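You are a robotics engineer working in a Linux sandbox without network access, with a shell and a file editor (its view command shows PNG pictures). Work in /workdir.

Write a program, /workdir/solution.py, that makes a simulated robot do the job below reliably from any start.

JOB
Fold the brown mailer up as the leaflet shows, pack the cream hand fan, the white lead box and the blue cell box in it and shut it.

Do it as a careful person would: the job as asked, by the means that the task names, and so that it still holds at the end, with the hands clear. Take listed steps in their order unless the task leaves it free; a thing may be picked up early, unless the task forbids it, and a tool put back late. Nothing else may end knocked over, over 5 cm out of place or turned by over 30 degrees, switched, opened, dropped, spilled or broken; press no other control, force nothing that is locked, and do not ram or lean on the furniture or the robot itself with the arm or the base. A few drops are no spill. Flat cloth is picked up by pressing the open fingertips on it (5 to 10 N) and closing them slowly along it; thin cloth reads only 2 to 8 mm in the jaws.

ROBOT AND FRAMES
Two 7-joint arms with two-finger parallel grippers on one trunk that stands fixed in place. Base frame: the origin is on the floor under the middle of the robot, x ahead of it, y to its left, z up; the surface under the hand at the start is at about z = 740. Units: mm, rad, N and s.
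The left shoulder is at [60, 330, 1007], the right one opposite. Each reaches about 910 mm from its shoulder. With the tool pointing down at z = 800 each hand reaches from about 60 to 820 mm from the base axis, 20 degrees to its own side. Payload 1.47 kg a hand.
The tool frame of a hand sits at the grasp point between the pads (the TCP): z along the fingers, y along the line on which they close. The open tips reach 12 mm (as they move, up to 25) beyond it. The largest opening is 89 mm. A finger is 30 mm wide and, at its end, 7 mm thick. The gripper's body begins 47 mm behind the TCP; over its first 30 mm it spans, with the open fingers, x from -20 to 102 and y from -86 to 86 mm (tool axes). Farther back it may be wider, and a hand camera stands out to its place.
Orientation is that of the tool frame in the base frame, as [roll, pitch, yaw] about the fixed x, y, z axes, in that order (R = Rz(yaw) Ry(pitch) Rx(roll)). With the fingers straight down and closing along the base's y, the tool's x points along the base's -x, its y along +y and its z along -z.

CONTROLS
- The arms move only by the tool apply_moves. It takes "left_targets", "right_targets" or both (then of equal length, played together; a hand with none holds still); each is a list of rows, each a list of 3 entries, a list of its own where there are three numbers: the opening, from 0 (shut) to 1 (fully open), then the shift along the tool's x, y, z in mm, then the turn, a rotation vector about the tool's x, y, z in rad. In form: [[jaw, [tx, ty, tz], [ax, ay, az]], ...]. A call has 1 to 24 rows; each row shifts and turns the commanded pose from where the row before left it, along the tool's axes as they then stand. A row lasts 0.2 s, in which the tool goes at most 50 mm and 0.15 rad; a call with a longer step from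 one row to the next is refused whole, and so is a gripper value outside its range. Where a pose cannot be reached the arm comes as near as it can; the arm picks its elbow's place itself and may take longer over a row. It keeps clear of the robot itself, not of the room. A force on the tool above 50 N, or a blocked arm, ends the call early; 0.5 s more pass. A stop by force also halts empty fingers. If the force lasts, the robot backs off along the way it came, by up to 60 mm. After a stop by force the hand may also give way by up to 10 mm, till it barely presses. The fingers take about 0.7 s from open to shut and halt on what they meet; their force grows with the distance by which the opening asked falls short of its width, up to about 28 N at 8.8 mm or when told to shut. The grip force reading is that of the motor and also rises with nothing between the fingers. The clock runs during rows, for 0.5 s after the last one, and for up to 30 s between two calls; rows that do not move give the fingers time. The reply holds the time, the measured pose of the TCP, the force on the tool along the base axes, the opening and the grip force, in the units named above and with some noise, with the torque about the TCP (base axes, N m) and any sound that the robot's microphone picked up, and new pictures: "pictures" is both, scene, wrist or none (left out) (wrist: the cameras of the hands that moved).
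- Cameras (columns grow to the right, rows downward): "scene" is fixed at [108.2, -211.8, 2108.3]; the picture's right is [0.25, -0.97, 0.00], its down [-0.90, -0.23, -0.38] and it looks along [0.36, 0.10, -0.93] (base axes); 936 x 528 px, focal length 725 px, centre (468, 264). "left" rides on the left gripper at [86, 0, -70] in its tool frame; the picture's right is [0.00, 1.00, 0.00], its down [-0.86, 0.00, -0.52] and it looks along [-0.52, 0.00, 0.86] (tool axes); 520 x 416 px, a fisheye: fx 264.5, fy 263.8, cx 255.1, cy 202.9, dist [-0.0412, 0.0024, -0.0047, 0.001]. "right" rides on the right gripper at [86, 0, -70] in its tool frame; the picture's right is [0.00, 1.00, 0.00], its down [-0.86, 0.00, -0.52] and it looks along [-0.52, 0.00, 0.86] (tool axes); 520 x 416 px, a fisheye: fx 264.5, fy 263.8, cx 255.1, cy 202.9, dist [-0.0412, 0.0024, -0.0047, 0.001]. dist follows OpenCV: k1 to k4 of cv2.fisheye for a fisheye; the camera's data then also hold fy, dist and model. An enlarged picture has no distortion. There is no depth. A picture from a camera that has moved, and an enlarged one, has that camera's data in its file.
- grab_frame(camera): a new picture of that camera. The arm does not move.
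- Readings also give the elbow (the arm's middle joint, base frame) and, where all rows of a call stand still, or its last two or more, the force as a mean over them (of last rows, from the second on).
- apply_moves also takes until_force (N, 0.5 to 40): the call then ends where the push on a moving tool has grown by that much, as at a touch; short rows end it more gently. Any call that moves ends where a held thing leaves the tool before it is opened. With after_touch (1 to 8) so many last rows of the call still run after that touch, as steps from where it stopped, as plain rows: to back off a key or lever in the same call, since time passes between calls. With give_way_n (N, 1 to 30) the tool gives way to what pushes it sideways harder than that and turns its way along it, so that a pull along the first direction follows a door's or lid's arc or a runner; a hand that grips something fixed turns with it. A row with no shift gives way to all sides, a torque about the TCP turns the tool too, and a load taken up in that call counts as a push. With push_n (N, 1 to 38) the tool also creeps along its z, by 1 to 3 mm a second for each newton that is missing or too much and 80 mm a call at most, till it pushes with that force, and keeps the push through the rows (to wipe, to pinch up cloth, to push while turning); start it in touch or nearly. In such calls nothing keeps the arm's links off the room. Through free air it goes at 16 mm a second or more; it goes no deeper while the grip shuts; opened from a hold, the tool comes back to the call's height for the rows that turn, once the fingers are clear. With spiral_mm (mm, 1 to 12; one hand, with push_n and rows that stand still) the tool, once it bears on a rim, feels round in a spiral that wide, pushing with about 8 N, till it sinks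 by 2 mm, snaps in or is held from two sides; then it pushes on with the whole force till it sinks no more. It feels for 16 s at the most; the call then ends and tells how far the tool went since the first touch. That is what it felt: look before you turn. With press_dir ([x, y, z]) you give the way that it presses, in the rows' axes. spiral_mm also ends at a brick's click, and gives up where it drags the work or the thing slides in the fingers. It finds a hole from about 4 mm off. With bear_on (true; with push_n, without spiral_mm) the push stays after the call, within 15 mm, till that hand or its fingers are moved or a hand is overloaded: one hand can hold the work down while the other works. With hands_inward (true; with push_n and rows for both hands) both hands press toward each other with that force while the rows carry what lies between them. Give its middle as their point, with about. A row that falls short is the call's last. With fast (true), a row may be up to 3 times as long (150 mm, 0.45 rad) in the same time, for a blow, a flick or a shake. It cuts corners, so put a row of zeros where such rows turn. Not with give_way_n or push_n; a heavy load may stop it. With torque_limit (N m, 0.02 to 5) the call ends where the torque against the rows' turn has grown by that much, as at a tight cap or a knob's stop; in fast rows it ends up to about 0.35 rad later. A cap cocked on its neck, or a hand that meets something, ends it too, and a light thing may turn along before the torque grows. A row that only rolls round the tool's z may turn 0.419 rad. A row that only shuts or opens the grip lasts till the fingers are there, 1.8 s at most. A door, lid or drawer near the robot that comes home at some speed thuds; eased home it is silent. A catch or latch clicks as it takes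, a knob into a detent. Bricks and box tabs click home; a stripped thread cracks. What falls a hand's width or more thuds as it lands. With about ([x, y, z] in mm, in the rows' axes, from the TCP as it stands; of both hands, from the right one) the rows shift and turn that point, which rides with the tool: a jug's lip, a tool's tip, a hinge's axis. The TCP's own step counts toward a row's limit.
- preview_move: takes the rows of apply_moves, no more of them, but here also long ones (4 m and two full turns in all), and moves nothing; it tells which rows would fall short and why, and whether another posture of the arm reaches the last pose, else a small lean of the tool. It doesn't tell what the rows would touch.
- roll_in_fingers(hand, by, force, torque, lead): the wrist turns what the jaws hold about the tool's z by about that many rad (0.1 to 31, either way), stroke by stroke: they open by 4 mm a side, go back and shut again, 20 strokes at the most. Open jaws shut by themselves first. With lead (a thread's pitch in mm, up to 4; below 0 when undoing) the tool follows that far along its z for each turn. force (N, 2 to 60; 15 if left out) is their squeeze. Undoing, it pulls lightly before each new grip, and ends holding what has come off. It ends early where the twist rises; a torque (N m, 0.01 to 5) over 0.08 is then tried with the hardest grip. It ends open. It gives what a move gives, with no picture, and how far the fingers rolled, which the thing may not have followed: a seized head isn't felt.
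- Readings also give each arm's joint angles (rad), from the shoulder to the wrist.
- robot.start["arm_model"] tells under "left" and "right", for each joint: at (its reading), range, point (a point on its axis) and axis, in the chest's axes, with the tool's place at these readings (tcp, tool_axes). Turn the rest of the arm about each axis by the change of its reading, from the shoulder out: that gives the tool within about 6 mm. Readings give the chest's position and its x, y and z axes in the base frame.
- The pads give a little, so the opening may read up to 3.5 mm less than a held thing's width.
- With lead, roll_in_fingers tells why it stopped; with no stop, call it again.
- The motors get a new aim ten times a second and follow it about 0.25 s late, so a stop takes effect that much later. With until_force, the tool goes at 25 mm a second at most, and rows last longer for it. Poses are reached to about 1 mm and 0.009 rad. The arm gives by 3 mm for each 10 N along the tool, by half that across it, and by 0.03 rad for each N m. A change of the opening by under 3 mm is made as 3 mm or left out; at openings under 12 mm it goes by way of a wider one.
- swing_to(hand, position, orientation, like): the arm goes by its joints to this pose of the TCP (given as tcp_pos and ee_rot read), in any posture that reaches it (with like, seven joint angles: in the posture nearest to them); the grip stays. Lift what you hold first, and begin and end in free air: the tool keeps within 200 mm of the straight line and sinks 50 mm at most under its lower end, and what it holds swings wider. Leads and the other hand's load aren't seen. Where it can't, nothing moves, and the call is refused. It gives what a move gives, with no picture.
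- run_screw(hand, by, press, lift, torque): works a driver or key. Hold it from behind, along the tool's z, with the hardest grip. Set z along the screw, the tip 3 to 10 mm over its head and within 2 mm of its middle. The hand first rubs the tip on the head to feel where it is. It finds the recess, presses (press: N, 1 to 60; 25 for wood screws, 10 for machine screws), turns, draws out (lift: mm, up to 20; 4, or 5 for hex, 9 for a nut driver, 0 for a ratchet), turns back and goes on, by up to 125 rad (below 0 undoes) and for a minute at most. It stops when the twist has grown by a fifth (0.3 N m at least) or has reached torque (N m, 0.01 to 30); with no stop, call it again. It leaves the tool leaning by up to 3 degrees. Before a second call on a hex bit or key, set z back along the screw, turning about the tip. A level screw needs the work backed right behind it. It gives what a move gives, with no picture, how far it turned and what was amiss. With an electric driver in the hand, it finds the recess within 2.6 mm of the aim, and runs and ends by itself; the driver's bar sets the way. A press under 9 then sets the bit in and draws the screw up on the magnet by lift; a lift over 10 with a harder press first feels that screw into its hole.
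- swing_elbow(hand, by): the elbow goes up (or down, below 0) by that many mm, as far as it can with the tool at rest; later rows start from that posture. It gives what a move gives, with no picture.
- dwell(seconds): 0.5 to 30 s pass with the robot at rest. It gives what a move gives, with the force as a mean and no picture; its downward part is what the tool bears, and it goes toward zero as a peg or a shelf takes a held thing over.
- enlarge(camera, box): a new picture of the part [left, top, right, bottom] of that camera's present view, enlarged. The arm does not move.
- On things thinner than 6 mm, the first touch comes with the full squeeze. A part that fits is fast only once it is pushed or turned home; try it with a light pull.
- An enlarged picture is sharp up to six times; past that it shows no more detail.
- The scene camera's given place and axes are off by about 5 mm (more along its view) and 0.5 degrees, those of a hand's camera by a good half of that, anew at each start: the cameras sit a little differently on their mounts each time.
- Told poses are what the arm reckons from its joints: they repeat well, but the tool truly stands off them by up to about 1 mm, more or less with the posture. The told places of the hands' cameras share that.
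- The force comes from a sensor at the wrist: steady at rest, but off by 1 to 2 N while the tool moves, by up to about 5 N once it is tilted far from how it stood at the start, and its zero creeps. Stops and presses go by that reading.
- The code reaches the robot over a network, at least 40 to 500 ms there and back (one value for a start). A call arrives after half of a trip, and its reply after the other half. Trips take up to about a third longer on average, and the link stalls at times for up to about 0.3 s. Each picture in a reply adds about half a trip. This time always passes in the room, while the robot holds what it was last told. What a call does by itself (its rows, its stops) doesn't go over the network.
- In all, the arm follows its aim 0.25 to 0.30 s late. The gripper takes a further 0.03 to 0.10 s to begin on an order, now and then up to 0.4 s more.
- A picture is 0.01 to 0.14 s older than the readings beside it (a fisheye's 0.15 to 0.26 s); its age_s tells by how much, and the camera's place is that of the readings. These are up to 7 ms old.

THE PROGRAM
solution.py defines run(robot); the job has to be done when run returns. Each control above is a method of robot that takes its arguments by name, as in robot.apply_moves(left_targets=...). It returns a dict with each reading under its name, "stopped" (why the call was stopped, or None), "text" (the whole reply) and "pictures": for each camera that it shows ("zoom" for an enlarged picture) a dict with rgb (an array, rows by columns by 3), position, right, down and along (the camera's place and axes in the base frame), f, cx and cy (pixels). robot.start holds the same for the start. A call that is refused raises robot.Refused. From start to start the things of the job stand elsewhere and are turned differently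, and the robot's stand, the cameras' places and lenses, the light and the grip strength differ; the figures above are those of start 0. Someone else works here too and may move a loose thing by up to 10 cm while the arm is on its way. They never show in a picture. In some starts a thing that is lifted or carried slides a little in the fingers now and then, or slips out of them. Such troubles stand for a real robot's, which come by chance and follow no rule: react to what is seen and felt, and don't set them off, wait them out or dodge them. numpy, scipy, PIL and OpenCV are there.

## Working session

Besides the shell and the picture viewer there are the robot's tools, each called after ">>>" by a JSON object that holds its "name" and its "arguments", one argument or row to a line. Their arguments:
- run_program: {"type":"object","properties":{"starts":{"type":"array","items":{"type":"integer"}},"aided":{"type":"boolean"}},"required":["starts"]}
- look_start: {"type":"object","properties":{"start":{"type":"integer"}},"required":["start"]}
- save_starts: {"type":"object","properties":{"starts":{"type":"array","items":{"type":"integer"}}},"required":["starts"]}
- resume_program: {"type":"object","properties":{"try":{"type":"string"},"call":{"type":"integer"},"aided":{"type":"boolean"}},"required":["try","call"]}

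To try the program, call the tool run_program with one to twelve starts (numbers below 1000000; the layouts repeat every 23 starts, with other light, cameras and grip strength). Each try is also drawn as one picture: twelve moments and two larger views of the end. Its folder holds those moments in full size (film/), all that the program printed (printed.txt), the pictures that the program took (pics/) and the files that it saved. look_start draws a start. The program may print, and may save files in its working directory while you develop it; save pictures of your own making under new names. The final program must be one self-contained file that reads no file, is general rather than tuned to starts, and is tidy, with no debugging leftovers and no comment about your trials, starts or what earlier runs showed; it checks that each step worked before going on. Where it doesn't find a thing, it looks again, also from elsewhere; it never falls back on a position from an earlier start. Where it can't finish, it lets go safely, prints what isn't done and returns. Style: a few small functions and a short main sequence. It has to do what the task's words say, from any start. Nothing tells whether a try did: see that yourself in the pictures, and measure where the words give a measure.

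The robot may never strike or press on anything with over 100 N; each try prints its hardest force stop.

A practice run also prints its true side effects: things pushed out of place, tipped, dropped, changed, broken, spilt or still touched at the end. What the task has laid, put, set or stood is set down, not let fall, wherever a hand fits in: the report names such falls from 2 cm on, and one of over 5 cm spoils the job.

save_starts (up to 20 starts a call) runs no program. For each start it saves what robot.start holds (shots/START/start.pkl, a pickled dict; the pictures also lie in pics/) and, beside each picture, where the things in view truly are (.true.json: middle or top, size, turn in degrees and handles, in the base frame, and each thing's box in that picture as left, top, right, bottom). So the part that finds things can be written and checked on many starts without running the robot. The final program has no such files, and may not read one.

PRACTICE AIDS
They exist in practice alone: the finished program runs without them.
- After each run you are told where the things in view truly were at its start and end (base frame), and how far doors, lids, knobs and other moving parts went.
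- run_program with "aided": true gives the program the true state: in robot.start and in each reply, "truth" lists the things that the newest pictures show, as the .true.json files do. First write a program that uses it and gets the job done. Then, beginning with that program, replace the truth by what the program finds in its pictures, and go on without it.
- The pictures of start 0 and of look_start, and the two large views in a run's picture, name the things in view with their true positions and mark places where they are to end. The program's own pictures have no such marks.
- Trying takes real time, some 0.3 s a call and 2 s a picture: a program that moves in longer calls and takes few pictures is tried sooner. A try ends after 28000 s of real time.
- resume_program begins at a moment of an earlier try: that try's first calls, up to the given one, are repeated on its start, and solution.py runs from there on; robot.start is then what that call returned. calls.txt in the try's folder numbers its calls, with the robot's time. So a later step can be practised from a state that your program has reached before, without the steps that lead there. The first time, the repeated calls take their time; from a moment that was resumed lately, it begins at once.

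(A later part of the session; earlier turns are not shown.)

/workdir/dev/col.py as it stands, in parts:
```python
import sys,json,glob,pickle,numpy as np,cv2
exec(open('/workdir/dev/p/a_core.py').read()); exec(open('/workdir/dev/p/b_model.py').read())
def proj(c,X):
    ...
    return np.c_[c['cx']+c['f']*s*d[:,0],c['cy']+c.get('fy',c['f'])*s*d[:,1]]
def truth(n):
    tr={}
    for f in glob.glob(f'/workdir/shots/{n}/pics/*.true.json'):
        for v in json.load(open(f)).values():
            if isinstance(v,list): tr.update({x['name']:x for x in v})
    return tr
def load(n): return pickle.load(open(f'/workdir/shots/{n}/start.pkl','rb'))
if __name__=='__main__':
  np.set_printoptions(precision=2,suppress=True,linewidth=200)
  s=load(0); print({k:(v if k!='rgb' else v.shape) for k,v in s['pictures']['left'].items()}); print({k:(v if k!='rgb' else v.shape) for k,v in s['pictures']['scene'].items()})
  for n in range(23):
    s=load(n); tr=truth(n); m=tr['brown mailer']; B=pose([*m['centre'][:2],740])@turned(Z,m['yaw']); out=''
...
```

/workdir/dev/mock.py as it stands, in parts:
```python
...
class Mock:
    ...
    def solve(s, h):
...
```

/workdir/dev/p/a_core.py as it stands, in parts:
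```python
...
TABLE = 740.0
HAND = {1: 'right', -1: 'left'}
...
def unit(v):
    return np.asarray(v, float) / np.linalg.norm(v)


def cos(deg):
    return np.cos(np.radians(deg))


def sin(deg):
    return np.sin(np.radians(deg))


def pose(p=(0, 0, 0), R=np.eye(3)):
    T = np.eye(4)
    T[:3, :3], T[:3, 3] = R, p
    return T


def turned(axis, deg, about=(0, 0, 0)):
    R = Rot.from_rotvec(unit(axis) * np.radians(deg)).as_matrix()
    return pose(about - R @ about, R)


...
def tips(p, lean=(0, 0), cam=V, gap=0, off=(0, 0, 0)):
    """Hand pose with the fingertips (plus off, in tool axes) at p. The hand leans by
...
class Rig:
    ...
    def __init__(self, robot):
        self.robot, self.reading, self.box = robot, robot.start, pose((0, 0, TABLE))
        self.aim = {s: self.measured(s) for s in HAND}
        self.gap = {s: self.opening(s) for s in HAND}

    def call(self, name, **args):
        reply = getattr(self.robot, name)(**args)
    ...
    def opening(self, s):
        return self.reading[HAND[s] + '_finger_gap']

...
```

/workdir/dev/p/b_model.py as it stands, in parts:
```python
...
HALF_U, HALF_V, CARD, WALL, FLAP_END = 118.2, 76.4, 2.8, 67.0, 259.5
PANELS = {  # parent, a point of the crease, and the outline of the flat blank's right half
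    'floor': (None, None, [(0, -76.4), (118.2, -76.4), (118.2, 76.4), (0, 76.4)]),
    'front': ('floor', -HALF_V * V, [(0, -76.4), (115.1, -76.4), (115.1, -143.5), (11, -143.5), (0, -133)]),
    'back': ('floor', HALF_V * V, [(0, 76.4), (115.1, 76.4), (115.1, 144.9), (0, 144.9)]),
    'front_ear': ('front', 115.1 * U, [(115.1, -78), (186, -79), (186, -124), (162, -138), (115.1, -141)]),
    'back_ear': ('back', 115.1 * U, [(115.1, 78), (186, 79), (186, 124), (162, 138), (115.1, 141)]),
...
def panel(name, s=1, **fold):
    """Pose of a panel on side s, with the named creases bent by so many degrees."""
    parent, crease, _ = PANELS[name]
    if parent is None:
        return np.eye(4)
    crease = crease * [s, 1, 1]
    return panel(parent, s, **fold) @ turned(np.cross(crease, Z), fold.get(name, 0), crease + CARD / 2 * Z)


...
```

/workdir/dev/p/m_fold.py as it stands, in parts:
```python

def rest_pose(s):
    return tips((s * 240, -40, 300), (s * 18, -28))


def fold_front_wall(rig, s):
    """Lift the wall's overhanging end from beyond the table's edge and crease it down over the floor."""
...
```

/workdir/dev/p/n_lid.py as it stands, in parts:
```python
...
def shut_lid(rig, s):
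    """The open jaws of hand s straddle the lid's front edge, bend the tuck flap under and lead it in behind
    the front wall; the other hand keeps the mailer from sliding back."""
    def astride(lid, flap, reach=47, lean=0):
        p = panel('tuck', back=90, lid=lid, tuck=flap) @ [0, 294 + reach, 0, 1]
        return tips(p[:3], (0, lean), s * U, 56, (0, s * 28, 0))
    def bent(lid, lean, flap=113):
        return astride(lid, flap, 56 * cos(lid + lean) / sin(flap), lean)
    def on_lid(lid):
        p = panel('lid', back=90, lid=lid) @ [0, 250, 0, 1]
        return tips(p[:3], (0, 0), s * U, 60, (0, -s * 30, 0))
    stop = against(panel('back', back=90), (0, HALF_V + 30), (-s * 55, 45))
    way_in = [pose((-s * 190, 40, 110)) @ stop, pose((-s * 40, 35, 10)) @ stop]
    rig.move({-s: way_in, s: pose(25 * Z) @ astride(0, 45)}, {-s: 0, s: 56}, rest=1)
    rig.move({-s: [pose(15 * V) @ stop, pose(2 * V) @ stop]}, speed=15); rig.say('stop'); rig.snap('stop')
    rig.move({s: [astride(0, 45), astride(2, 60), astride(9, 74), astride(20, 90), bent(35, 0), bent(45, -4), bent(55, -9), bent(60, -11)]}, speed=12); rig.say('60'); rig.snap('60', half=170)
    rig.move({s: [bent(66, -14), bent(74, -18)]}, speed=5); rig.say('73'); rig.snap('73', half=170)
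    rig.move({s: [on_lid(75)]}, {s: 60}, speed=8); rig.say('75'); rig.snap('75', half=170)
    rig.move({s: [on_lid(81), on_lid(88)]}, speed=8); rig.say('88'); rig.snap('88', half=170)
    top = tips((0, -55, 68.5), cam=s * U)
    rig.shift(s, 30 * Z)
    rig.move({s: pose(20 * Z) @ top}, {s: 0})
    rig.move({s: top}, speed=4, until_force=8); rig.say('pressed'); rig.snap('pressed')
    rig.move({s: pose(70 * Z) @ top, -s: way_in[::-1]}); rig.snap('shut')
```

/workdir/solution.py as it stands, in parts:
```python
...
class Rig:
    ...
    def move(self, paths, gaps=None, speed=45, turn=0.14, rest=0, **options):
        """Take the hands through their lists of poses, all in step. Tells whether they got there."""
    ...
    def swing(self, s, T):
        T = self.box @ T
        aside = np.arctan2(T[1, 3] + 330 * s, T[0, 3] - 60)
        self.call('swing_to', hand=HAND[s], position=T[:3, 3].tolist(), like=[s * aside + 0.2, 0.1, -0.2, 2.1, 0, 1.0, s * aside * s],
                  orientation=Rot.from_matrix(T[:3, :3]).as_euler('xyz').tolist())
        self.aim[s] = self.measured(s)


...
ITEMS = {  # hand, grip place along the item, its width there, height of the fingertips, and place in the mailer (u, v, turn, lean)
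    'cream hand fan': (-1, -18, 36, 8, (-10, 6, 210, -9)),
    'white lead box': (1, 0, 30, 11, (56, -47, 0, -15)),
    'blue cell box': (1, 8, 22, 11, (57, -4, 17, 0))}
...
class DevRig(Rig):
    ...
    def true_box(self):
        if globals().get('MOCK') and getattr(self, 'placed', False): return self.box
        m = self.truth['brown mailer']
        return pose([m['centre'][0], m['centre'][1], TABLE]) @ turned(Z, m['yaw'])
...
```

>>> {"name": "resume_program", "arguments": {
  "try": "044_start5",
  "call": 215,
  "aided": true
}}

```text
start 5: the program ran to its end; ended at 418 s after 52 calls; force stops 0; side effects: none; picture: runs/047_start5/film.png
truly, at the start (base frame, mm): brown mailer middle [514.0, 52.0, 741.0], turned -69.0 degrees; cream hand fan middle [646.0, 377.0, 761.0], turned -78.0 degrees; brown mailer inside top [518.0, 54.0, 743.0], turned -69.0 degrees; white lead box middle [451.0, -251.0, 750.0], turned 117.0 degrees; blue cell box middle [658.0, -346.0, 751.0], turned -169.0 degrees; brown mailer left wall top middle [445.0, 229.0, 741.0], turned to 0.0 degrees (shut 90.0, open 0.0); brown mailer left outer wall middle [458.0, 194.0, 741.0], turned to 0.0 degrees (shut 90.0, open 0.0); brown mailer left inner wall middle [432.0, 263.0, 741.0], turned to 0.0 degrees (shut 90.0, open 0.0); brown mailer left front ear middle [358.0, 152.0, 741.0], turned to -0.0 degrees (shut 90.0, open 0.0); brown mailer right front ear middle [467.0, -127.0, 741.0], turned to -0.0 degrees (shut 90.0, open 0.0); brown mailer left back ear middle [561.0, 232.0, 741.0], turned to 0.0 degrees (shut 90.0, open 0.0); brown mailer right wall top middle [583.0, -125.0, 741.0], turned to 0.0 degrees (shut 90.0, open 0.0); brown mailer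 right inner wall middle [596.0, -159.0, 741.0], turned to 0.0 degrees (shut 90.0, open 0.0); brown mailer right outer wall middle [569.0, -90.0, 741.0], turned to 0.0 degrees (shut 90.0, open 0.0); brown mailer front wall middle [411.0, 12.0, 741.0], turned to 0.0 degrees (shut 90.0, open 0.0); brown mailer back wall middle [617.0, 92.0, 741.0], turned to -0.0 degrees (shut 90.0, open 0.0)
truly, at the end (base frame, mm): brown mailer right wall top middle [458.0, -111.0, 810.0], turned to 86.6 degrees (shut 90.0, open 0.0); brown mailer left wall top middle [452.0, 119.0, 810.0], turned to 86.6 degrees (shut 90.0, open 0.0); brown mailer right lid wing middle [457.0, -102.0, 782.0], turned to 92.3 degrees (shut 90.0, open 0.0); brown mailer right outer wall middle [459.0, -114.0, 776.0], turned to 89.6 degrees (shut 90.0, open 0.0); brown mailer left outer wall middle [452.0, 123.0, 776.0], turned to 89.6 degrees (shut 90.0, open 0.0); brown mailer left lid wing middle [451.0, 107.0, 782.0], turned to 99.0 degrees (shut 90.0, open 0.0); brown mailer right inner wall middle [458.0, -107.0, 776.0], turned to 92.7 degrees (shut 90.0, open 0.0); brown mailer left inner wall middle [452.0, 115.0, 776.0], turned to 92.7 degrees (shut 90.0, open 0.0); brown mailer lid middle [455.0, 4.0, 808.0], turned to 90.2 degrees (shut 90.0, open 0.0); brown mailer tuck flap middle [381.0, 2.0, 775.0], turned to 89.5 degrees (shut 90.0, open 0.0); brown mailer front wall middle [378.0, 2.0, 775.0], turned to 89.2 degrees (shut 90.0, open 0.0); brown mailer back wall middle [531.0, 6.0, 776.0], turned to 91.1 degrees (shut 90.0, open 0.0)
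truly, parts that move: brown mailer left wall top turns from 90 (shut) to 0 (open) degrees: 0 at the start, 0 to 86.8 on the way, 86.6 at the end; brown mailer left outer wall turns from 90 (shut) to 0 (open) degrees: 0 at the start, 0 to 89.6 on the way, 89.6 at the end; brown mailer left inner wall turns from 90 (shut) to 0 (open) degrees: 0 at the start, 0 to 92.7 on the way, 92.7 at the end; brown mailer left front ear turns from 90 (shut) to 0 (open) degrees: -0 at the start, -0 to 89.6 on the way, 89.6 at the end; brown mailer right front ear turns from 90 (shut) to 0 (open) degrees: -0 at the start, -0 to 89.6 on the way, 89.6 at the end; brown mailer left back ear turns from 90 (shut) to 0 (open) degrees: 0 at the start, 0 to 89.6 on the way, 89.6 at the end; brown mailer right wall top turns from 90 (shut) to 0 (open) degrees: 0 at the start, 0 to 86.8 on the way, 86.6 at the end; brown mailer right inner wall turns from 90 (shut) to 0 (open) degrees: 0 at the start, 0 to 92.7 on the way, 92.7 at the end
resumed t=331 d=(457,5,0) -89deg t0 lbe=90 lfe=90 liw=93 llw=1 low=90 lwt=87 rfe=90 riw=93 rlw=8 row=90 rwt=87
== wings 218
[221] look t=334 d=(0,0,0) -0deg t0 fw=89 liw=93 llw=1 low=90 lwt=87 riw=93 rlw=8 row=90 rwt=87
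[224] astride t=340 d=(0,0,0) -0deg t0 bw=89 liw=93 llw=1 low=90 lwt=87 riw=93 rlw=8 row=90 rwt=87
  (225) pinched l:[-143.    76.6  179.5] F[ 0.5 -0.8  0.3] g3 r:[142.5  75.5 178.8] F[0.  0.3 0.8] g3
  (227) wing l:[-143.    76.4  179.6] F[-0.4 -0.2  0.4] g3 r:[124.7  44.  178.7] F[ 1.3 -0.5  1.3] g3
  (229) wing l:[-125.2   45.4  179.2] F[-0.9  0.2  0.4] g3 r:[124.7  44.3 178.7] F[ 0.9 -0.   0.7] g3
[234] look t=360 d=(-1,-1,0) -0deg t0 fw=89 liw=93 llw=58 low=90 lwt=87 riw=93 rlw=57 row=90 rwt=87
== flatten 234
  (237) squeezed l:[-73.6  75.8 158.2] F[-1.2 -1.6  0.6] g8 r:[ 73.4  75.3 156.8] F[2.2 1.  0.4] g8
  (242) swept l:[-73.5  75.8 158.4] F[-0.4 -1.6  0.6] g8 r:[ 79.8  49.4 293.5] F[-0.2 -0.3  0.3] g0
[247] look t=390 d=(2,1,0) -0deg t0 fw=89 liw=93 llw=103 low=90 lwt=87 l=-1 riw=93 rlw=92 row=90 rwt=87 tf=58
== shut 247
  (249) stop l:[ 0.1 93.  31.9] F[ 0.2 -0.9  0.4] g0 r:[ -0.9  70.5 276.8] F[-0.4 -0.3  0.6] g56
[250] stop t=396 d=(0,0,0) -0deg t0 bw=90 liw=93 llw=103 low=90 lwt=87 l=-1 riw=93 rlw=92 row=90 rwt=87 tf=58
  (251) 60 l:[ 0.2 92.8 32. ] F[ 0.3 -1.   0.5] g0 r:[ -0.5 -35.  111.6] F[-1.2 -1.7  4.6] g58
[252] 60 t=401 d=(0,2,0) -0deg t0 bw=91 fw=89 liw=93 llw=103 low=90 lwt=87 l=60 riw=93 rlw=92 rwt=87 tf=105
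  (253) 73 l:[-0.  93.5 32.2] F[-0.1  1.5  0.5] g0 r:[ -0.6 -41.9  86.6] F[-1.3 -2.9  3.9] g58
[254] 73 t=404 d=(0,3,0) -0deg t0 bw=91 fw=89 liw=93 llw=103 low=90 lwt=87 l=74 riw=93 rlw=92 rwt=87 tf=101
  (255) 75 l:[ 0.3 93.  32. ] F[ 0.3 -0.9  0.5] g0 r:[ -0.2 -57.9  97.6] F[-0.  -0.1  0.6] g60
[256] 75 t=405 d=(-0,-2,0) 1deg t0 bw=91 fw=89 liw=93 llw=103 low=90 lwt=87 l=74 riw=93 rlw=92 rwt=87 tf=100
  (257) 88 l:[ 0.3 92.9 32. ] F[ 0.4 -1.   0.3] g0 r:[ -0.3 -61.3  74.3] F[ 0.1 -0.   2.7] g60
[258] 88 t=407 d=(-0,-2,0) 1deg t0 bw=91 fw=89 liw=93 llw=100 low=90 lwt=87 l=87 riw=93 rlw=92 rwt=87 tf=92
  (261) pressed l:[ 0.3 92.9 32. ] F[ 0.4 -1.   0.4] g0 r:[  0.2 -58.1  67.9] F[-0.1 -0.2  1.6] g0
[262] pressed t=410 d=(-0,-2,0) 1deg t0 bw=91 fw=89 liw=93 llw=99 low=90 lwt=87 l=90 riw=93 rlw=92 rwt=87 tf=90
[264] shut t=413 d=(-0,-2,0) 1deg t0 fw=89 liw=93 llw=99 low=90 lwt=87 l=90 riw=93 rlw=92 row=90 rwt=87 tf=90
[267] look t=417  bw=91 fw=89 liw=93 llw=99 low=90 lwt=87 l=90 riw=93 rlw=92 row=90 rwt=87 tf=90
```

```bash
cd /workdir && python3 - <<'E'
f='dev/p/n_lid.py'; t=open(f).read()
t=t.replace("flap=113","flap=118").replace("[pose(15 * V) @ stop, pose(2 * V) @ stop]","[pose(15 * V) @ stop, stop]")
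open(f,'w').write(t)
f='dev/p/b_model.py'; t=open(f).read()
t=t.replace("""    return panel(parent, s, **fold) @ turned(np.cross(crease, Z), fold.get(name, 0), crease + CARD / 2 * Z)
""","""    bend = fold.get(name, fold.get(f'{HAND[s]}_{name}', 0))
    return panel(parent, s, **fold) @ turned((crease[1], -crease[0], 0), bend, crease + CARD / 2 * Z)


def slab(outline, low, high):
    return np.array([(x, y, z, 1.0) for x, y in outline for z in (low, high)])


def mailer_solids(fold):
    return [slab(outline, 0, CARD) * [s, 1, 1, 1] @ panel(name, s, **fold).T for name, (_, _, outline) in PANELS.items() for s in HAND]
""")
open(f,'w').write(t)
f='dev/p/a_core.py'; t=open(f).read()
t=t.replace("R = Rot.from_rotvec(unit(axis) * np.radians(deg)).as_matrix()","R = cv2.Rodrigues(unit(axis) * np.radians(deg))[0]")
open(f,'w').write(t)
E
cat > dev/p/d_see.py <<'E'


def colours(rgb):
    r, g, b = cv2.GaussianBlur(rgb.astype(np.float32), (0, 0), 0.8).transpose(2, 0, 1)
    ground = r < 0.8 * g - 3
    card = (r > 1.07 * g) & (r > 1.3 * b + 4) & (r < 1.6 * g) & (g < 1.7 * b)
    blue = (b > 1.25 * r + 8) & (r > 0.6 * g)
    return {'table': ground & (b < 1.1 * g), 'floor': ground & (b > 1.2 * g) & ~blue, 'card': card, 'blue': blue,
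            'pale': ~ground & ~card & ~blue & (g > 110)}


def camera_pose(picture, error):
    """The told place of a camera, put right by its mounting error (mm and degrees along its own axes)."""
    told = pose(picture['position'], np.column_stack([picture[k] for k in ('right', 'down', 'along')]))
    return told @ pose(error[:3], cv2.Rodrigues(np.radians(error[3:]))[0])


def sample(picture, rays):
    """The colours that a picture shows along rays in its camera's axes; black where it shows nothing of use."""
    rgb, (x, y, z) = picture['rgb'].copy(), np.moveaxis(rays, -1, 0)
    scale = 1 / np.maximum(z, 1e-6)
    if picture.get('model') == 'fisheye':
        out = np.hypot(x, y) + 1e-9
        angle = np.arctan2(out, z)
        scale = np.minimum(angle, 1.4) * np.polyval([*picture['dist'][::-1], 1], np.minimum(angle, 1.4) ** 2) / out
        rgb[int(picture['cy'] + 0.5 * picture['fy']):] = 0  # the gripper's body
    columns, rows = picture['cx'] + picture['f'] * scale * x, picture['cy'] + picture.get('fy', picture['f']) * scale * y
    return cv2.remap(rgb, *np.clip([columns, rows], -9, 9999).astype(np.float32), cv2.INTER_LINEAR)


def plan_view(picture, error, frame, reach, step):
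    """Colour masks of a square in the plane of a frame; rows go along its y and columns along its x."""
    x, y = np.meshgrid(*[np.arange(-reach, reach + 1, step)] * 2)
    T = np.linalg.inv(camera_pose(picture, error)) @ frame
    return colours(sample(picture, np.dstack([x, y]) @ T[:3, :2].T + T[:3, 3]))


class Outline:
    """Where a picture shows a colour round a given point and where it shows the background, free of distortion."""
    SIZE = 560

    def __init__(self, picture, error, point, radius, colour, background):
        self.picture = picture
        ahead = (np.linalg.inv(camera_pose(picture, error)) @ [*point, 1])[:3]
        self.f = self.SIZE / 2 * np.linalg.norm(ahead) / radius
        self.turn = pose(R=Rot.align_vectors([unit(ahead)], [Z])[0].as_matrix())
        x, y = (np.indices([self.SIZE] * 2)[::-1] - self.SIZE / 2) / self.f
        self.rgb = sample(picture, np.dstack([x, y, np.ones_like(x)]) @ self.turn[:3, :3].T)  # DEV
        masks = colours(self.rgb)
        fore, back = (cv2.GaussianBlur(np.any([masks[c] for c in names], 0).astype(np.float32), (0, 0), 1 + self.f / picture['f'])
                      for names in (colour, background))
        self.known = np.uint8(fore + back > 0.3) * 255
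        self.shown = self.shrunk(np.uint8(fore > back) * 255)

    def shrunk(self, mask):
        return cv2.resize(mask & self.known, None, fx=0.25, fy=0.25, interpolation=cv2.INTER_AREA).astype(np.float32) / 255

    def drawn(self, solids, place, error):
        T = np.linalg.inv(camera_pose(self.picture, error) @ self.turn) @ place
        mask = np.zeros_like(self.known)
        for corners in solids:
            p = corners @ T.T
            pixels = 16 * (self.f * p[:, :2] / np.maximum(p[:, 2:3], 10) + self.SIZE / 2)
            cv2.fillConvexPoly(mask, cv2.convexHull(pixels.astype(np.int32)), 255, shift=4)
        return self.shrunk(mask)


def fit(outlines, draw, start, spread, step, blurs=(7, 3, 1.2)):
    """Tune the numbers start (each known to within its spread) until the masks that draw makes of them match
    the outlines, from coarse to fine. Gives the numbers and the share of the area that fails to match."""
    def misses(x, blur):
        return np.concatenate([cv2.GaussianBlur(m - o.shown, (0, 0), blur).ravel() for m, o in zip(draw(x), outlines)])
    x, stiff = np.array(start, float), np.diag(0.05 / np.square(spread))
    for blur in blurs:
        for _ in range(10):
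            miss = misses(x, blur)
            J = np.array([(misses(x + d, blur) - misses(x - d, blur)) / (2 * d.sum()) for d in np.diag(step)])
            change = np.linalg.solve(J @ J.T + stiff, -J @ miss + stiff @ (start - x))
            x += change / max(1, np.abs(change / step).max() / (3 * blur))
            if np.abs(change / step).max() < 0.08 * blur:
                break
    masks = draw(x)
    return x, sum(np.abs(m - o.shown).sum() for m, o in zip(masks, outlines)) / (sum(m.sum() for m in masks) + 1)


def on_table(x, y, yaw, z=0):
    return pose((x, y, TABLE + z)) @ turned(Z, yaw)


def place_of(T):
    return [T[0, 3], T[1, 3], np.degrees(np.arctan2(T[1, 0], T[0, 0]))]
E
cat > dev/vt.py <<'E'
import sys,json,glob,pickle,time,numpy as np,cv2
for f in ('a_core','b_model','d_see'): exec(open(f'/workdir/dev/p/{f}.py').read())
np.set_printoptions(precision=1,suppress=True,linewidth=220)
def pic(run,name):
    d=glob.glob(f'/workdir/runs/{run}_*')[0]; c=json.load(open(f'{d}/pics/{name}.json')); c['rgb']=cv2.imread(f'{d}/pics/{name}.png')[...,::-1].copy(); return c
def show(outs,masks,path='/workdir/dev/sheet.png',cols=4,w=420):
    T=[]
    for o,m in zip(outs,masks):
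        im=o.rgb[...,::-1].copy(); k=cv2.resize(m-o.shown,im.shape[:2],interpolation=cv2.INTER_NEAREST)
        im[o.known==0]//=2; im[k>0.5]=(0,0,255); im[k<-0.5]=(255,0,255); T.append(cv2.resize(im,(w,w),interpolation=cv2.INTER_AREA))
    while len(T)%cols: T.append(T[0]*0)
    cv2.imwrite(path,np.vstack([np.hstack(T[i:i+cols]) for i in range(0,len(T),cols)]))
E
ls runs/047*/pics | grep -E 'left.png'; cat runs/047*/pics/262_left.json | head -40
```

```text
263_left.png
277_left.png
291_left.png
312_left.pngcat: 'runs/047*/pics/262_left.json': No such file or directory
```

```bash
cd /workdir && cat runs/047*/pics/263_left.json | tr -d ' \n'; echo; cat > dev/v1.py <<'E'
exec(open('/workdir/dev/vt.py').read())
made=dict(front=89,back=90,front_ear=90,back_ear=90,outer=90,top=87,inner=93)
allo=[];allm=[]
for n,free in ((263,dict(right_wing=0,left_wing=0,lid=0,tuck=0)),(277,dict(right_wing=30,left_wing=30,lid=0,tuck=0)),(291,dict(right_wing=70,left_wing=70,lid=0,tuck=30)),(312,dict(lid=70))):
    t=time.time(); start=[490,-30,-80,*free.values()]
    if n==312: made.update(wing=95,tuck=90)
    outs=[Outline(pic('047',f'{n}_{h}'),np.zeros(6),(470,0,820),300,['card'],['table','floor']) for h in ('left','right')]
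    def draw(x):
        S=mailer_solids({**made,**dict(zip(free,x[3:]))}); return [o.drawn(S,on_table(*x[:3]),np.zeros(6)) for o in outs]
    x,miss=fit(outs,draw,start,[50,50,20]+[30]*len(free),[1.5,1.5,0.5]+[2]*len(free))
    print(n,x,round(miss,3),round(time.time()-t,1)); allo+=outs; allm+=draw(x)
show(allo,allm)
E
python3 dev/v1.py
```

```text
{"position":[447.1,283.4,1157.3],"right":[0.016,-0.9499,0.3121],"down":[-0.9972,0.008,0.0755],"along":[-0.0742,-0.3125,-0.9471],"f":264.5,"cx":255.1,"cy":202.9,"fy":263.8,"dist":[-0.0412,0.0024,-0.0047,0.001],"model":"fisheye","age_s":0.171}
263 [458.7   5.3 -88.8   8.2   0.1  -0.6  -1. ] 0.035 0.5
277 [456.4   5.9 -89.2  61.6  56.    0.7  -1.8] 0.033 0.7
291 [457.4   4.4 -89.3  91.2 110.2  -1.2  56.5] 0.035 1.1
312 [454.8   4.9 -88.3  86.6] 0.034 0.8
```

View /workdir/dev/sheet.png

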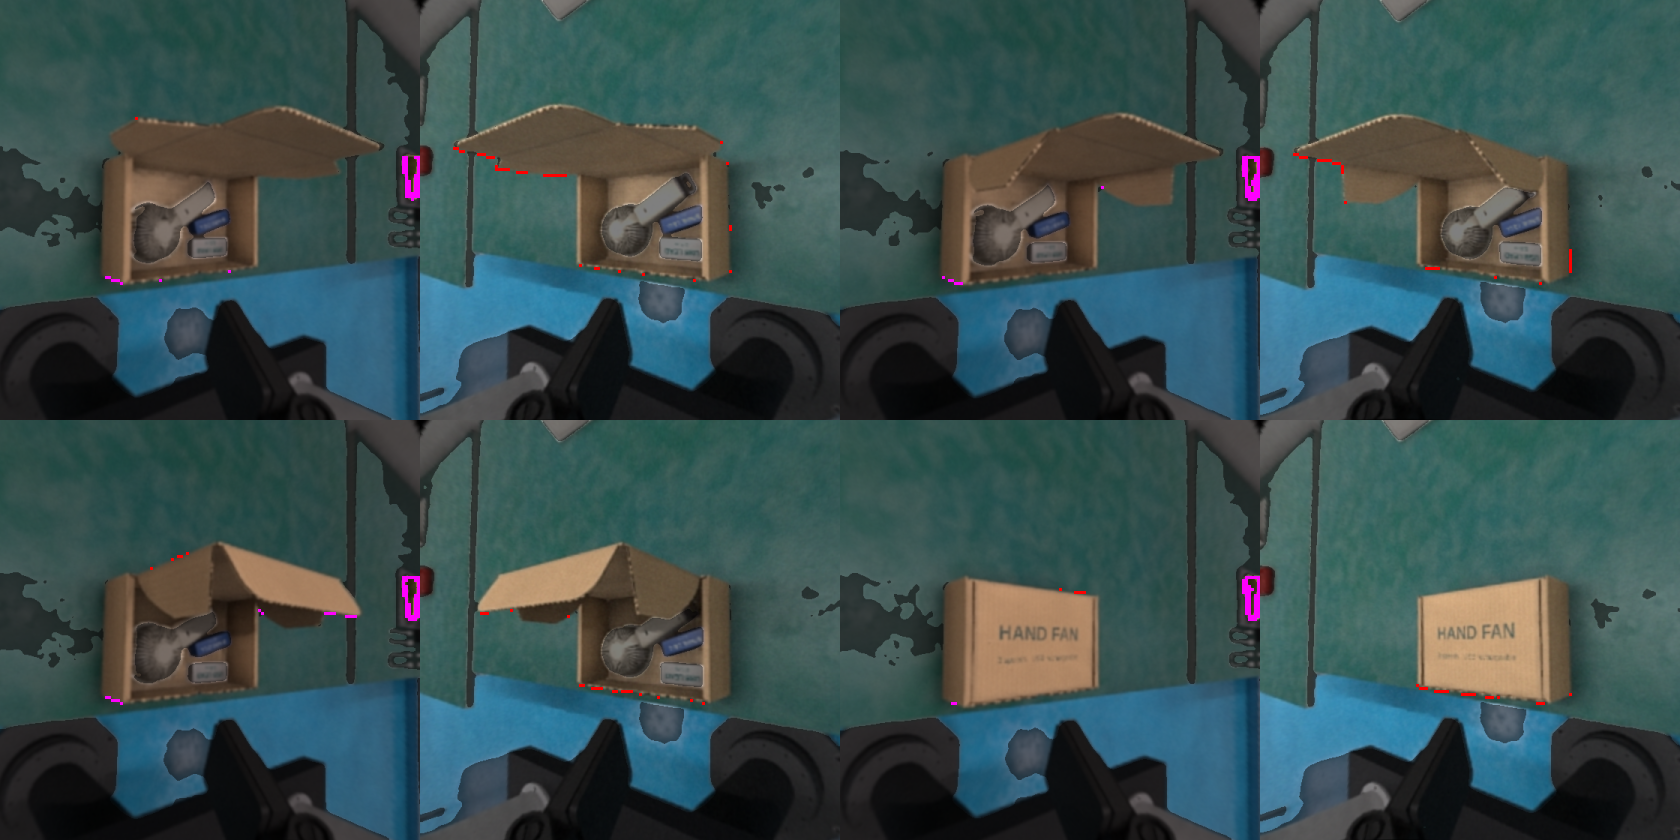

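```bash
cd /workdir && cat > dev/p/e_find.py <<'E'


GROUND = ['table', 'floor']


def lookout(s):
    return tips((s * 240, -40, 300), (s * 18, -28))


def votes(rig, pictures, frame, reach, step, plus, minus):
    """A plan of the table in which the pictures vote for the colours plus and against the colours minus."""
    plans = [plan_view(p, rig.error[name], frame, reach, step) for name, p in pictures]
    return sum(np.float32(sum(m[c] for c in plus) > 0) - (sum(m[c] for c in minus) > 0) for m in plans)


def search_blank(rig, pictures):
    """Slide and turn the flat blank's shape over a plan of the table."""
    plan, best = np.clip(votes(rig, pictures, on_table(500, 0, 0), 900, 6, ['card'], GROUND), -1, 1), []
    for yaw in range(-180, 180, 4):
        shape = np.zeros((131, 131), np.float32)
        for corners in mailer_solids({}):
            cv2.fillConvexPoly(shape, cv2.convexHull(np.int32((corners @ turned(Z, yaw).T)[:, :2] / 6 + 65.5)), 1)
        _, score, _, (x, y) = cv2.minMaxLoc(cv2.filter2D(plan, -1, shape - 0.3 * (1 - shape) * cv2.dilate(shape, np.ones((15, 15))), borderType=0))
        best.append((score / shape.sum(), 500 - 900 + 6 * x, -900 + 6 * y, yaw))
    score, *place = max(best)
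    return on_table(*place) if score > 0.45 else None


def calibrate(rig, pictures):
    """Fit the flat blank's place and the hand cameras' mounting errors to pictures taken from several sides."""
    outlines = [Outline(p, rig.error[name], (rig.box @ [0, 90, 0, 1])[:3], 380, ['card'], GROUND) for name, p in pictures]
    solids = mailer_solids({})
    def draw(x):
        return [o.drawn(solids, on_table(*x[:3]), x[3:9] if name == 'left' else x[9:]) for o, (name, _) in zip(outlines, pictures)]
    x, miss = fit(outlines, draw, place_of(rig.box) + [0] * 12, [50, 50, 20] + ([3] * 3 + [0.3] * 3) * 2, [2, 2, 0.5] + ([2] * 3 + [0.3] * 3) * 2)
    rig.dbg = outlines, draw(x)  # DEV
    rig.box, rig.error['left'], rig.error['right'] = on_table(*x[:3]), x[3:9], x[9:]
    return miss


def find_edge(rig, pictures):
    """The table's front edge, as a frame with x along it and y onto the table."""
    frame = rig.box @ pose((0, -100, 0))
    plan = np.clip(votes(rig, pictures, frame, 450, 2, ['table'], ['floor']), -1, 1)
    points, sign, best = 2.0 * np.argwhere(plan)[:, ::-1] - 450, plan[plan != 0], []
    for yaw in np.arange(-50, 50, 0.25):
        profile = np.bincount(np.int32(points @ [-sin(yaw), cos(yaw)] + 700.5), sign, 1400)
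        rise = np.convolve(profile, np.r_[np.linspace(0, 1, 12), 0, np.linspace(-1, 0, 12)], 'same')
        best.append((rise.max(), yaw, rise.argmax() - 700))
    score, yaw, offset = max(best)
    rig.dbg_edge = score, plan  # DEV
    return frame @ turned(Z, yaw) @ pose(offset * V) if score > 300 else None
E
python3 - <<'E'
f='/workdir/dev/p/m_fold.py'; t=open(f).read()
t=t.replace('''def rest_pose(s):
    return tips((s * 240, -40, 300), (s * 18, -28))


''','').replace('rest_pose','lookout'); open(f,'w').write(t)
f='/workdir/dev/p/z_run.py'; t=open(f).read(); t=t.replace('rest_pose','lookout'); open(f,'w').write(t)
f='/workdir/dev/p/a_core.py'; t=open(f).read()
t=t.replace("        self.gap = {s: self.opening(s) for s in HAND}\n","        self.gap = {s: self.opening(s) for s in HAND}\n        self.error = {camera: np.zeros(6) for camera in ('scene', 'left', 'right')}\n"); open(f,'w').write(t)
f='/workdir/dev/vt.py'; t=open(f).read(); t=t.replace("'d_see')","'d_see','e_find')")
t+='''
def truth(n):
    tr={}
    for f in glob.glob(f'/workdir/shots/{n}/pics/*.true.json'):
        for v in json.load(open(f)).values():
            if isinstance(v,list): tr.update({x['name']:x for x in v})
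    return tr
def load(n): return pickle.load(open(f'/workdir/shots/{n}/start.pkl','rb'))
class R:
    def __init__(s): s.error={c:np.zeros(6) for c in ('scene','left','right')}
'''
open(f,'w').write(t)
E
cat > dev/v2.py <<'E'
exec(open('/workdir/dev/vt.py').read())
for n in range(23):
    s=load(n); m=truth(n)['brown mailer']; rig=R(); t=time.time(); P=list(s['pictures'].items())
    rig.box=search_blank(rig,P); a=np.array(place_of(rig.box))-[*m['centre'][:2],m['yaw']]; t1=time.time()-t
    E=find_edge(rig,P[:]); e=None
    if E is not None: e=(round(E[:2,3]@E[:2,1]),round(place_of(E)[2],1),'mailer v',round((rig.box[:2,3]-E[:2,3])@E[:2,1]))
    print(n,a,e,round(rig.dbg_edge[0]),round(t1,1),round(time.time()-t,1))
E
python3 dev/v2.py
```

```text
0 [-1.  6.  0.] (346, np.float64(-89.8), 'mailer v', 147) 1631 0.8 1.0
1 [0. 0. 1.] (201, np.float64(-90.3), 'mailer v', 148) 600 0.7 0.8
2 [3. 1. 1.] (293, np.float64(-90.3), 'mailer v', 189) 981 0.6 0.8
3 [ 0.  0. -2.] (299, np.float64(-90.2), 'mailer v', 129) 1677 0.6 0.8
4 [ 0. -3. -2.] (299, np.float64(-90.0), 'mailer v', 153) 1960 0.6 0.8
5 [ 4. -4.  1.] (349, np.float64(-90.3), 'mailer v', 169) 2224 0.6 0.8
6 [ 0. -3.  0.] (394, np.float64(-90.2), 'mailer v', 136) 991 0.5 0.7
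7 [-1.  2. -1.] (299, np.float64(-90.2), 'mailer v', 195) 2382 0.5 0.7
8 [-1.  3. -1.] (346, np.float64(-89.7), 'mailer v', 171) 1707 0.5 0.8
9 [0. 2. 1.] (296, np.float64(-89.8), 'mailer v', 120) 1377 0.6 0.7
10 [ 2.  5. -2.] (199, np.float64(-90.0), 'mailer v', 181) 1063 0.5 0.7
11 [-1. -1.  1.] (314, np.float64(-95.0), 'mailer v', 162) 750 0.5 0.7
12 [-2.  1. -2.] (298, np.float64(-90.3), 'mailer v', 184) 2179 0.5 0.8
13 [ 4. -3. -2.] (397, np.float64(-90.2), 'mailer v', 115) 1034 0.5 0.7
14 [-1. -3. -1.] (339, np.float64(-89.8), 'mailer v', 185) 1541 0.6 0.8
15 [2. 2. 0.] (345, np.float64(-90.5), 'mailer v', 160) 923 0.5 0.7
16 [ 0. -5.  2.] (297, np.float64(-89.5), 'mailer v', 143) 1628 0.5 0.7
17 [-5. -9.  2.] (295, np.float64(-90.0), 'mailer v', 193) 2280 0.5 0.8
18 [ 4. -3.  1.] (449, np.float64(-45.5), 'mailer v', 188) 980 0.5 0.7
19 [ 1. -3.  1.] (347, np.float64(-89.8), 'mailer v', 158) 1939 0.5 0.8
20 [ 1. -1.  1.] (291, np.float64(-89.8), 'mailer v', 130) 645 0.5 0.7
21 [ 2. -1.  0.] (295, np.float64(-90.2), 'mailer v', 157) 994 0.5 0.7
22 [3. 5. 0.] (297, np.float64(-90.2), 'mailer v', 178) 1731 0.5 0.7
```

```bash
cd /workdir && cat > dev/survey.py <<'E'
def viewpoints(s):
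    return [tips((s * 170, 60, 300), (s * 8, 0), s * U), lookout(s), tips((s * 270, 40, 190), (s * 25, 0), -s * U + 0.3 * V)]
def job(rig):
    first = list(rig.robot.start['pictures'].items())
    rig.box = on_table(430, 0, -90)
    for s in HAND: rig.swing(s, tips((s * 260, 0, 300), cam=s * U))
    rig.box, pictures = search_blank(rig, first), []
    for i in range(3):
        rig.move({s: viewpoints(s)[i] for s in HAND}, rest=1, pictures='both')
        pictures += [(h, rig.reading['pictures'][h]) for h in HAND.values()]
    miss = calibrate(rig, pictures); E = find_edge(rig, pictures)
    print('box', np.array(place_of(rig.box)) - place_of(rig.true_box()), round(miss, 3), rig.error['left'], rig.error['right'], 'edge', E[:2, 3] @ E[:2, 1], place_of(E)[2])
    rig.move({s: lookout(s) for s in HAND})
    for name, (s, along, width, height, _) in ITEMS.items():
        m = rig.truth[name]; T = np.linalg.inv(rig.box) @ on_table(*m['centre'][:2], m['yaw'] + (90 if 'fan' in name else 0))
        hold = tips((along, 0, height), cam=U, gap=width)
        if s > 0 and T[:3, 0] @ (V + 0.6 * U) < 0: T = T @ turned(Z, 180)
        rig.move({s: pose(110 * Z) @ T @ hold}, {s: width + 30}, rest=1, pictures='wrist')
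        rig.move({s: T @ hold}, speed=25, until_force=6, pictures='wrist')
        m2 = rig.truth[name]; print(name, rig.reading['stopped'], np.array(m2['centre']) - m['centre'])
        rig.move({s: [pose(110 * Z) @ T @ hold, lookout(s)]}, {s: width + 30})
E
dev/rp; cat dev/survey.py >> solution.py; python3 - <<'E'
import sys; sys.path.insert(0,'/workdir/dev')
E
grep -n "fan\|92\|46" dev/layout.py | head
```

```text
REPLAY = None
7:walls=np.vstack([l for d in (0,25,55) for l in (line((-110,-75,68.5-d),(110,-75,68.5-d),23),line((-110,-75,71.5-d),(-110,75,71.5-d),16),line((110,-75,71.5-d),(110,75,71.5-d),16))]+[line((-110,75,z),(110,75,z),23) for z in (20,45,68,76,84,92,100,140,180,280)])
9:    if kind=='fan':
10:        a=np.linspace(0,6.28,24); return np.vstack([np.c_[48.5+46*np.cos(a),46*np.sin(a)],line((-94.5,-18),(5,-18),12),line((-94.5,18),(5,18),12)])
13:OUT={k:outline(k) for k in ('fan','lead','cell')}
16:    if kind=='fan': return np.minimum(np.linalg.norm(P-[48.5,0],axis=1)-46,box(P,[-44.5,0],[50,18]))
18:W={'fan':36,'lead':30,'cell':22}; H={'fan':8,'lead':10,'cell':11}
```

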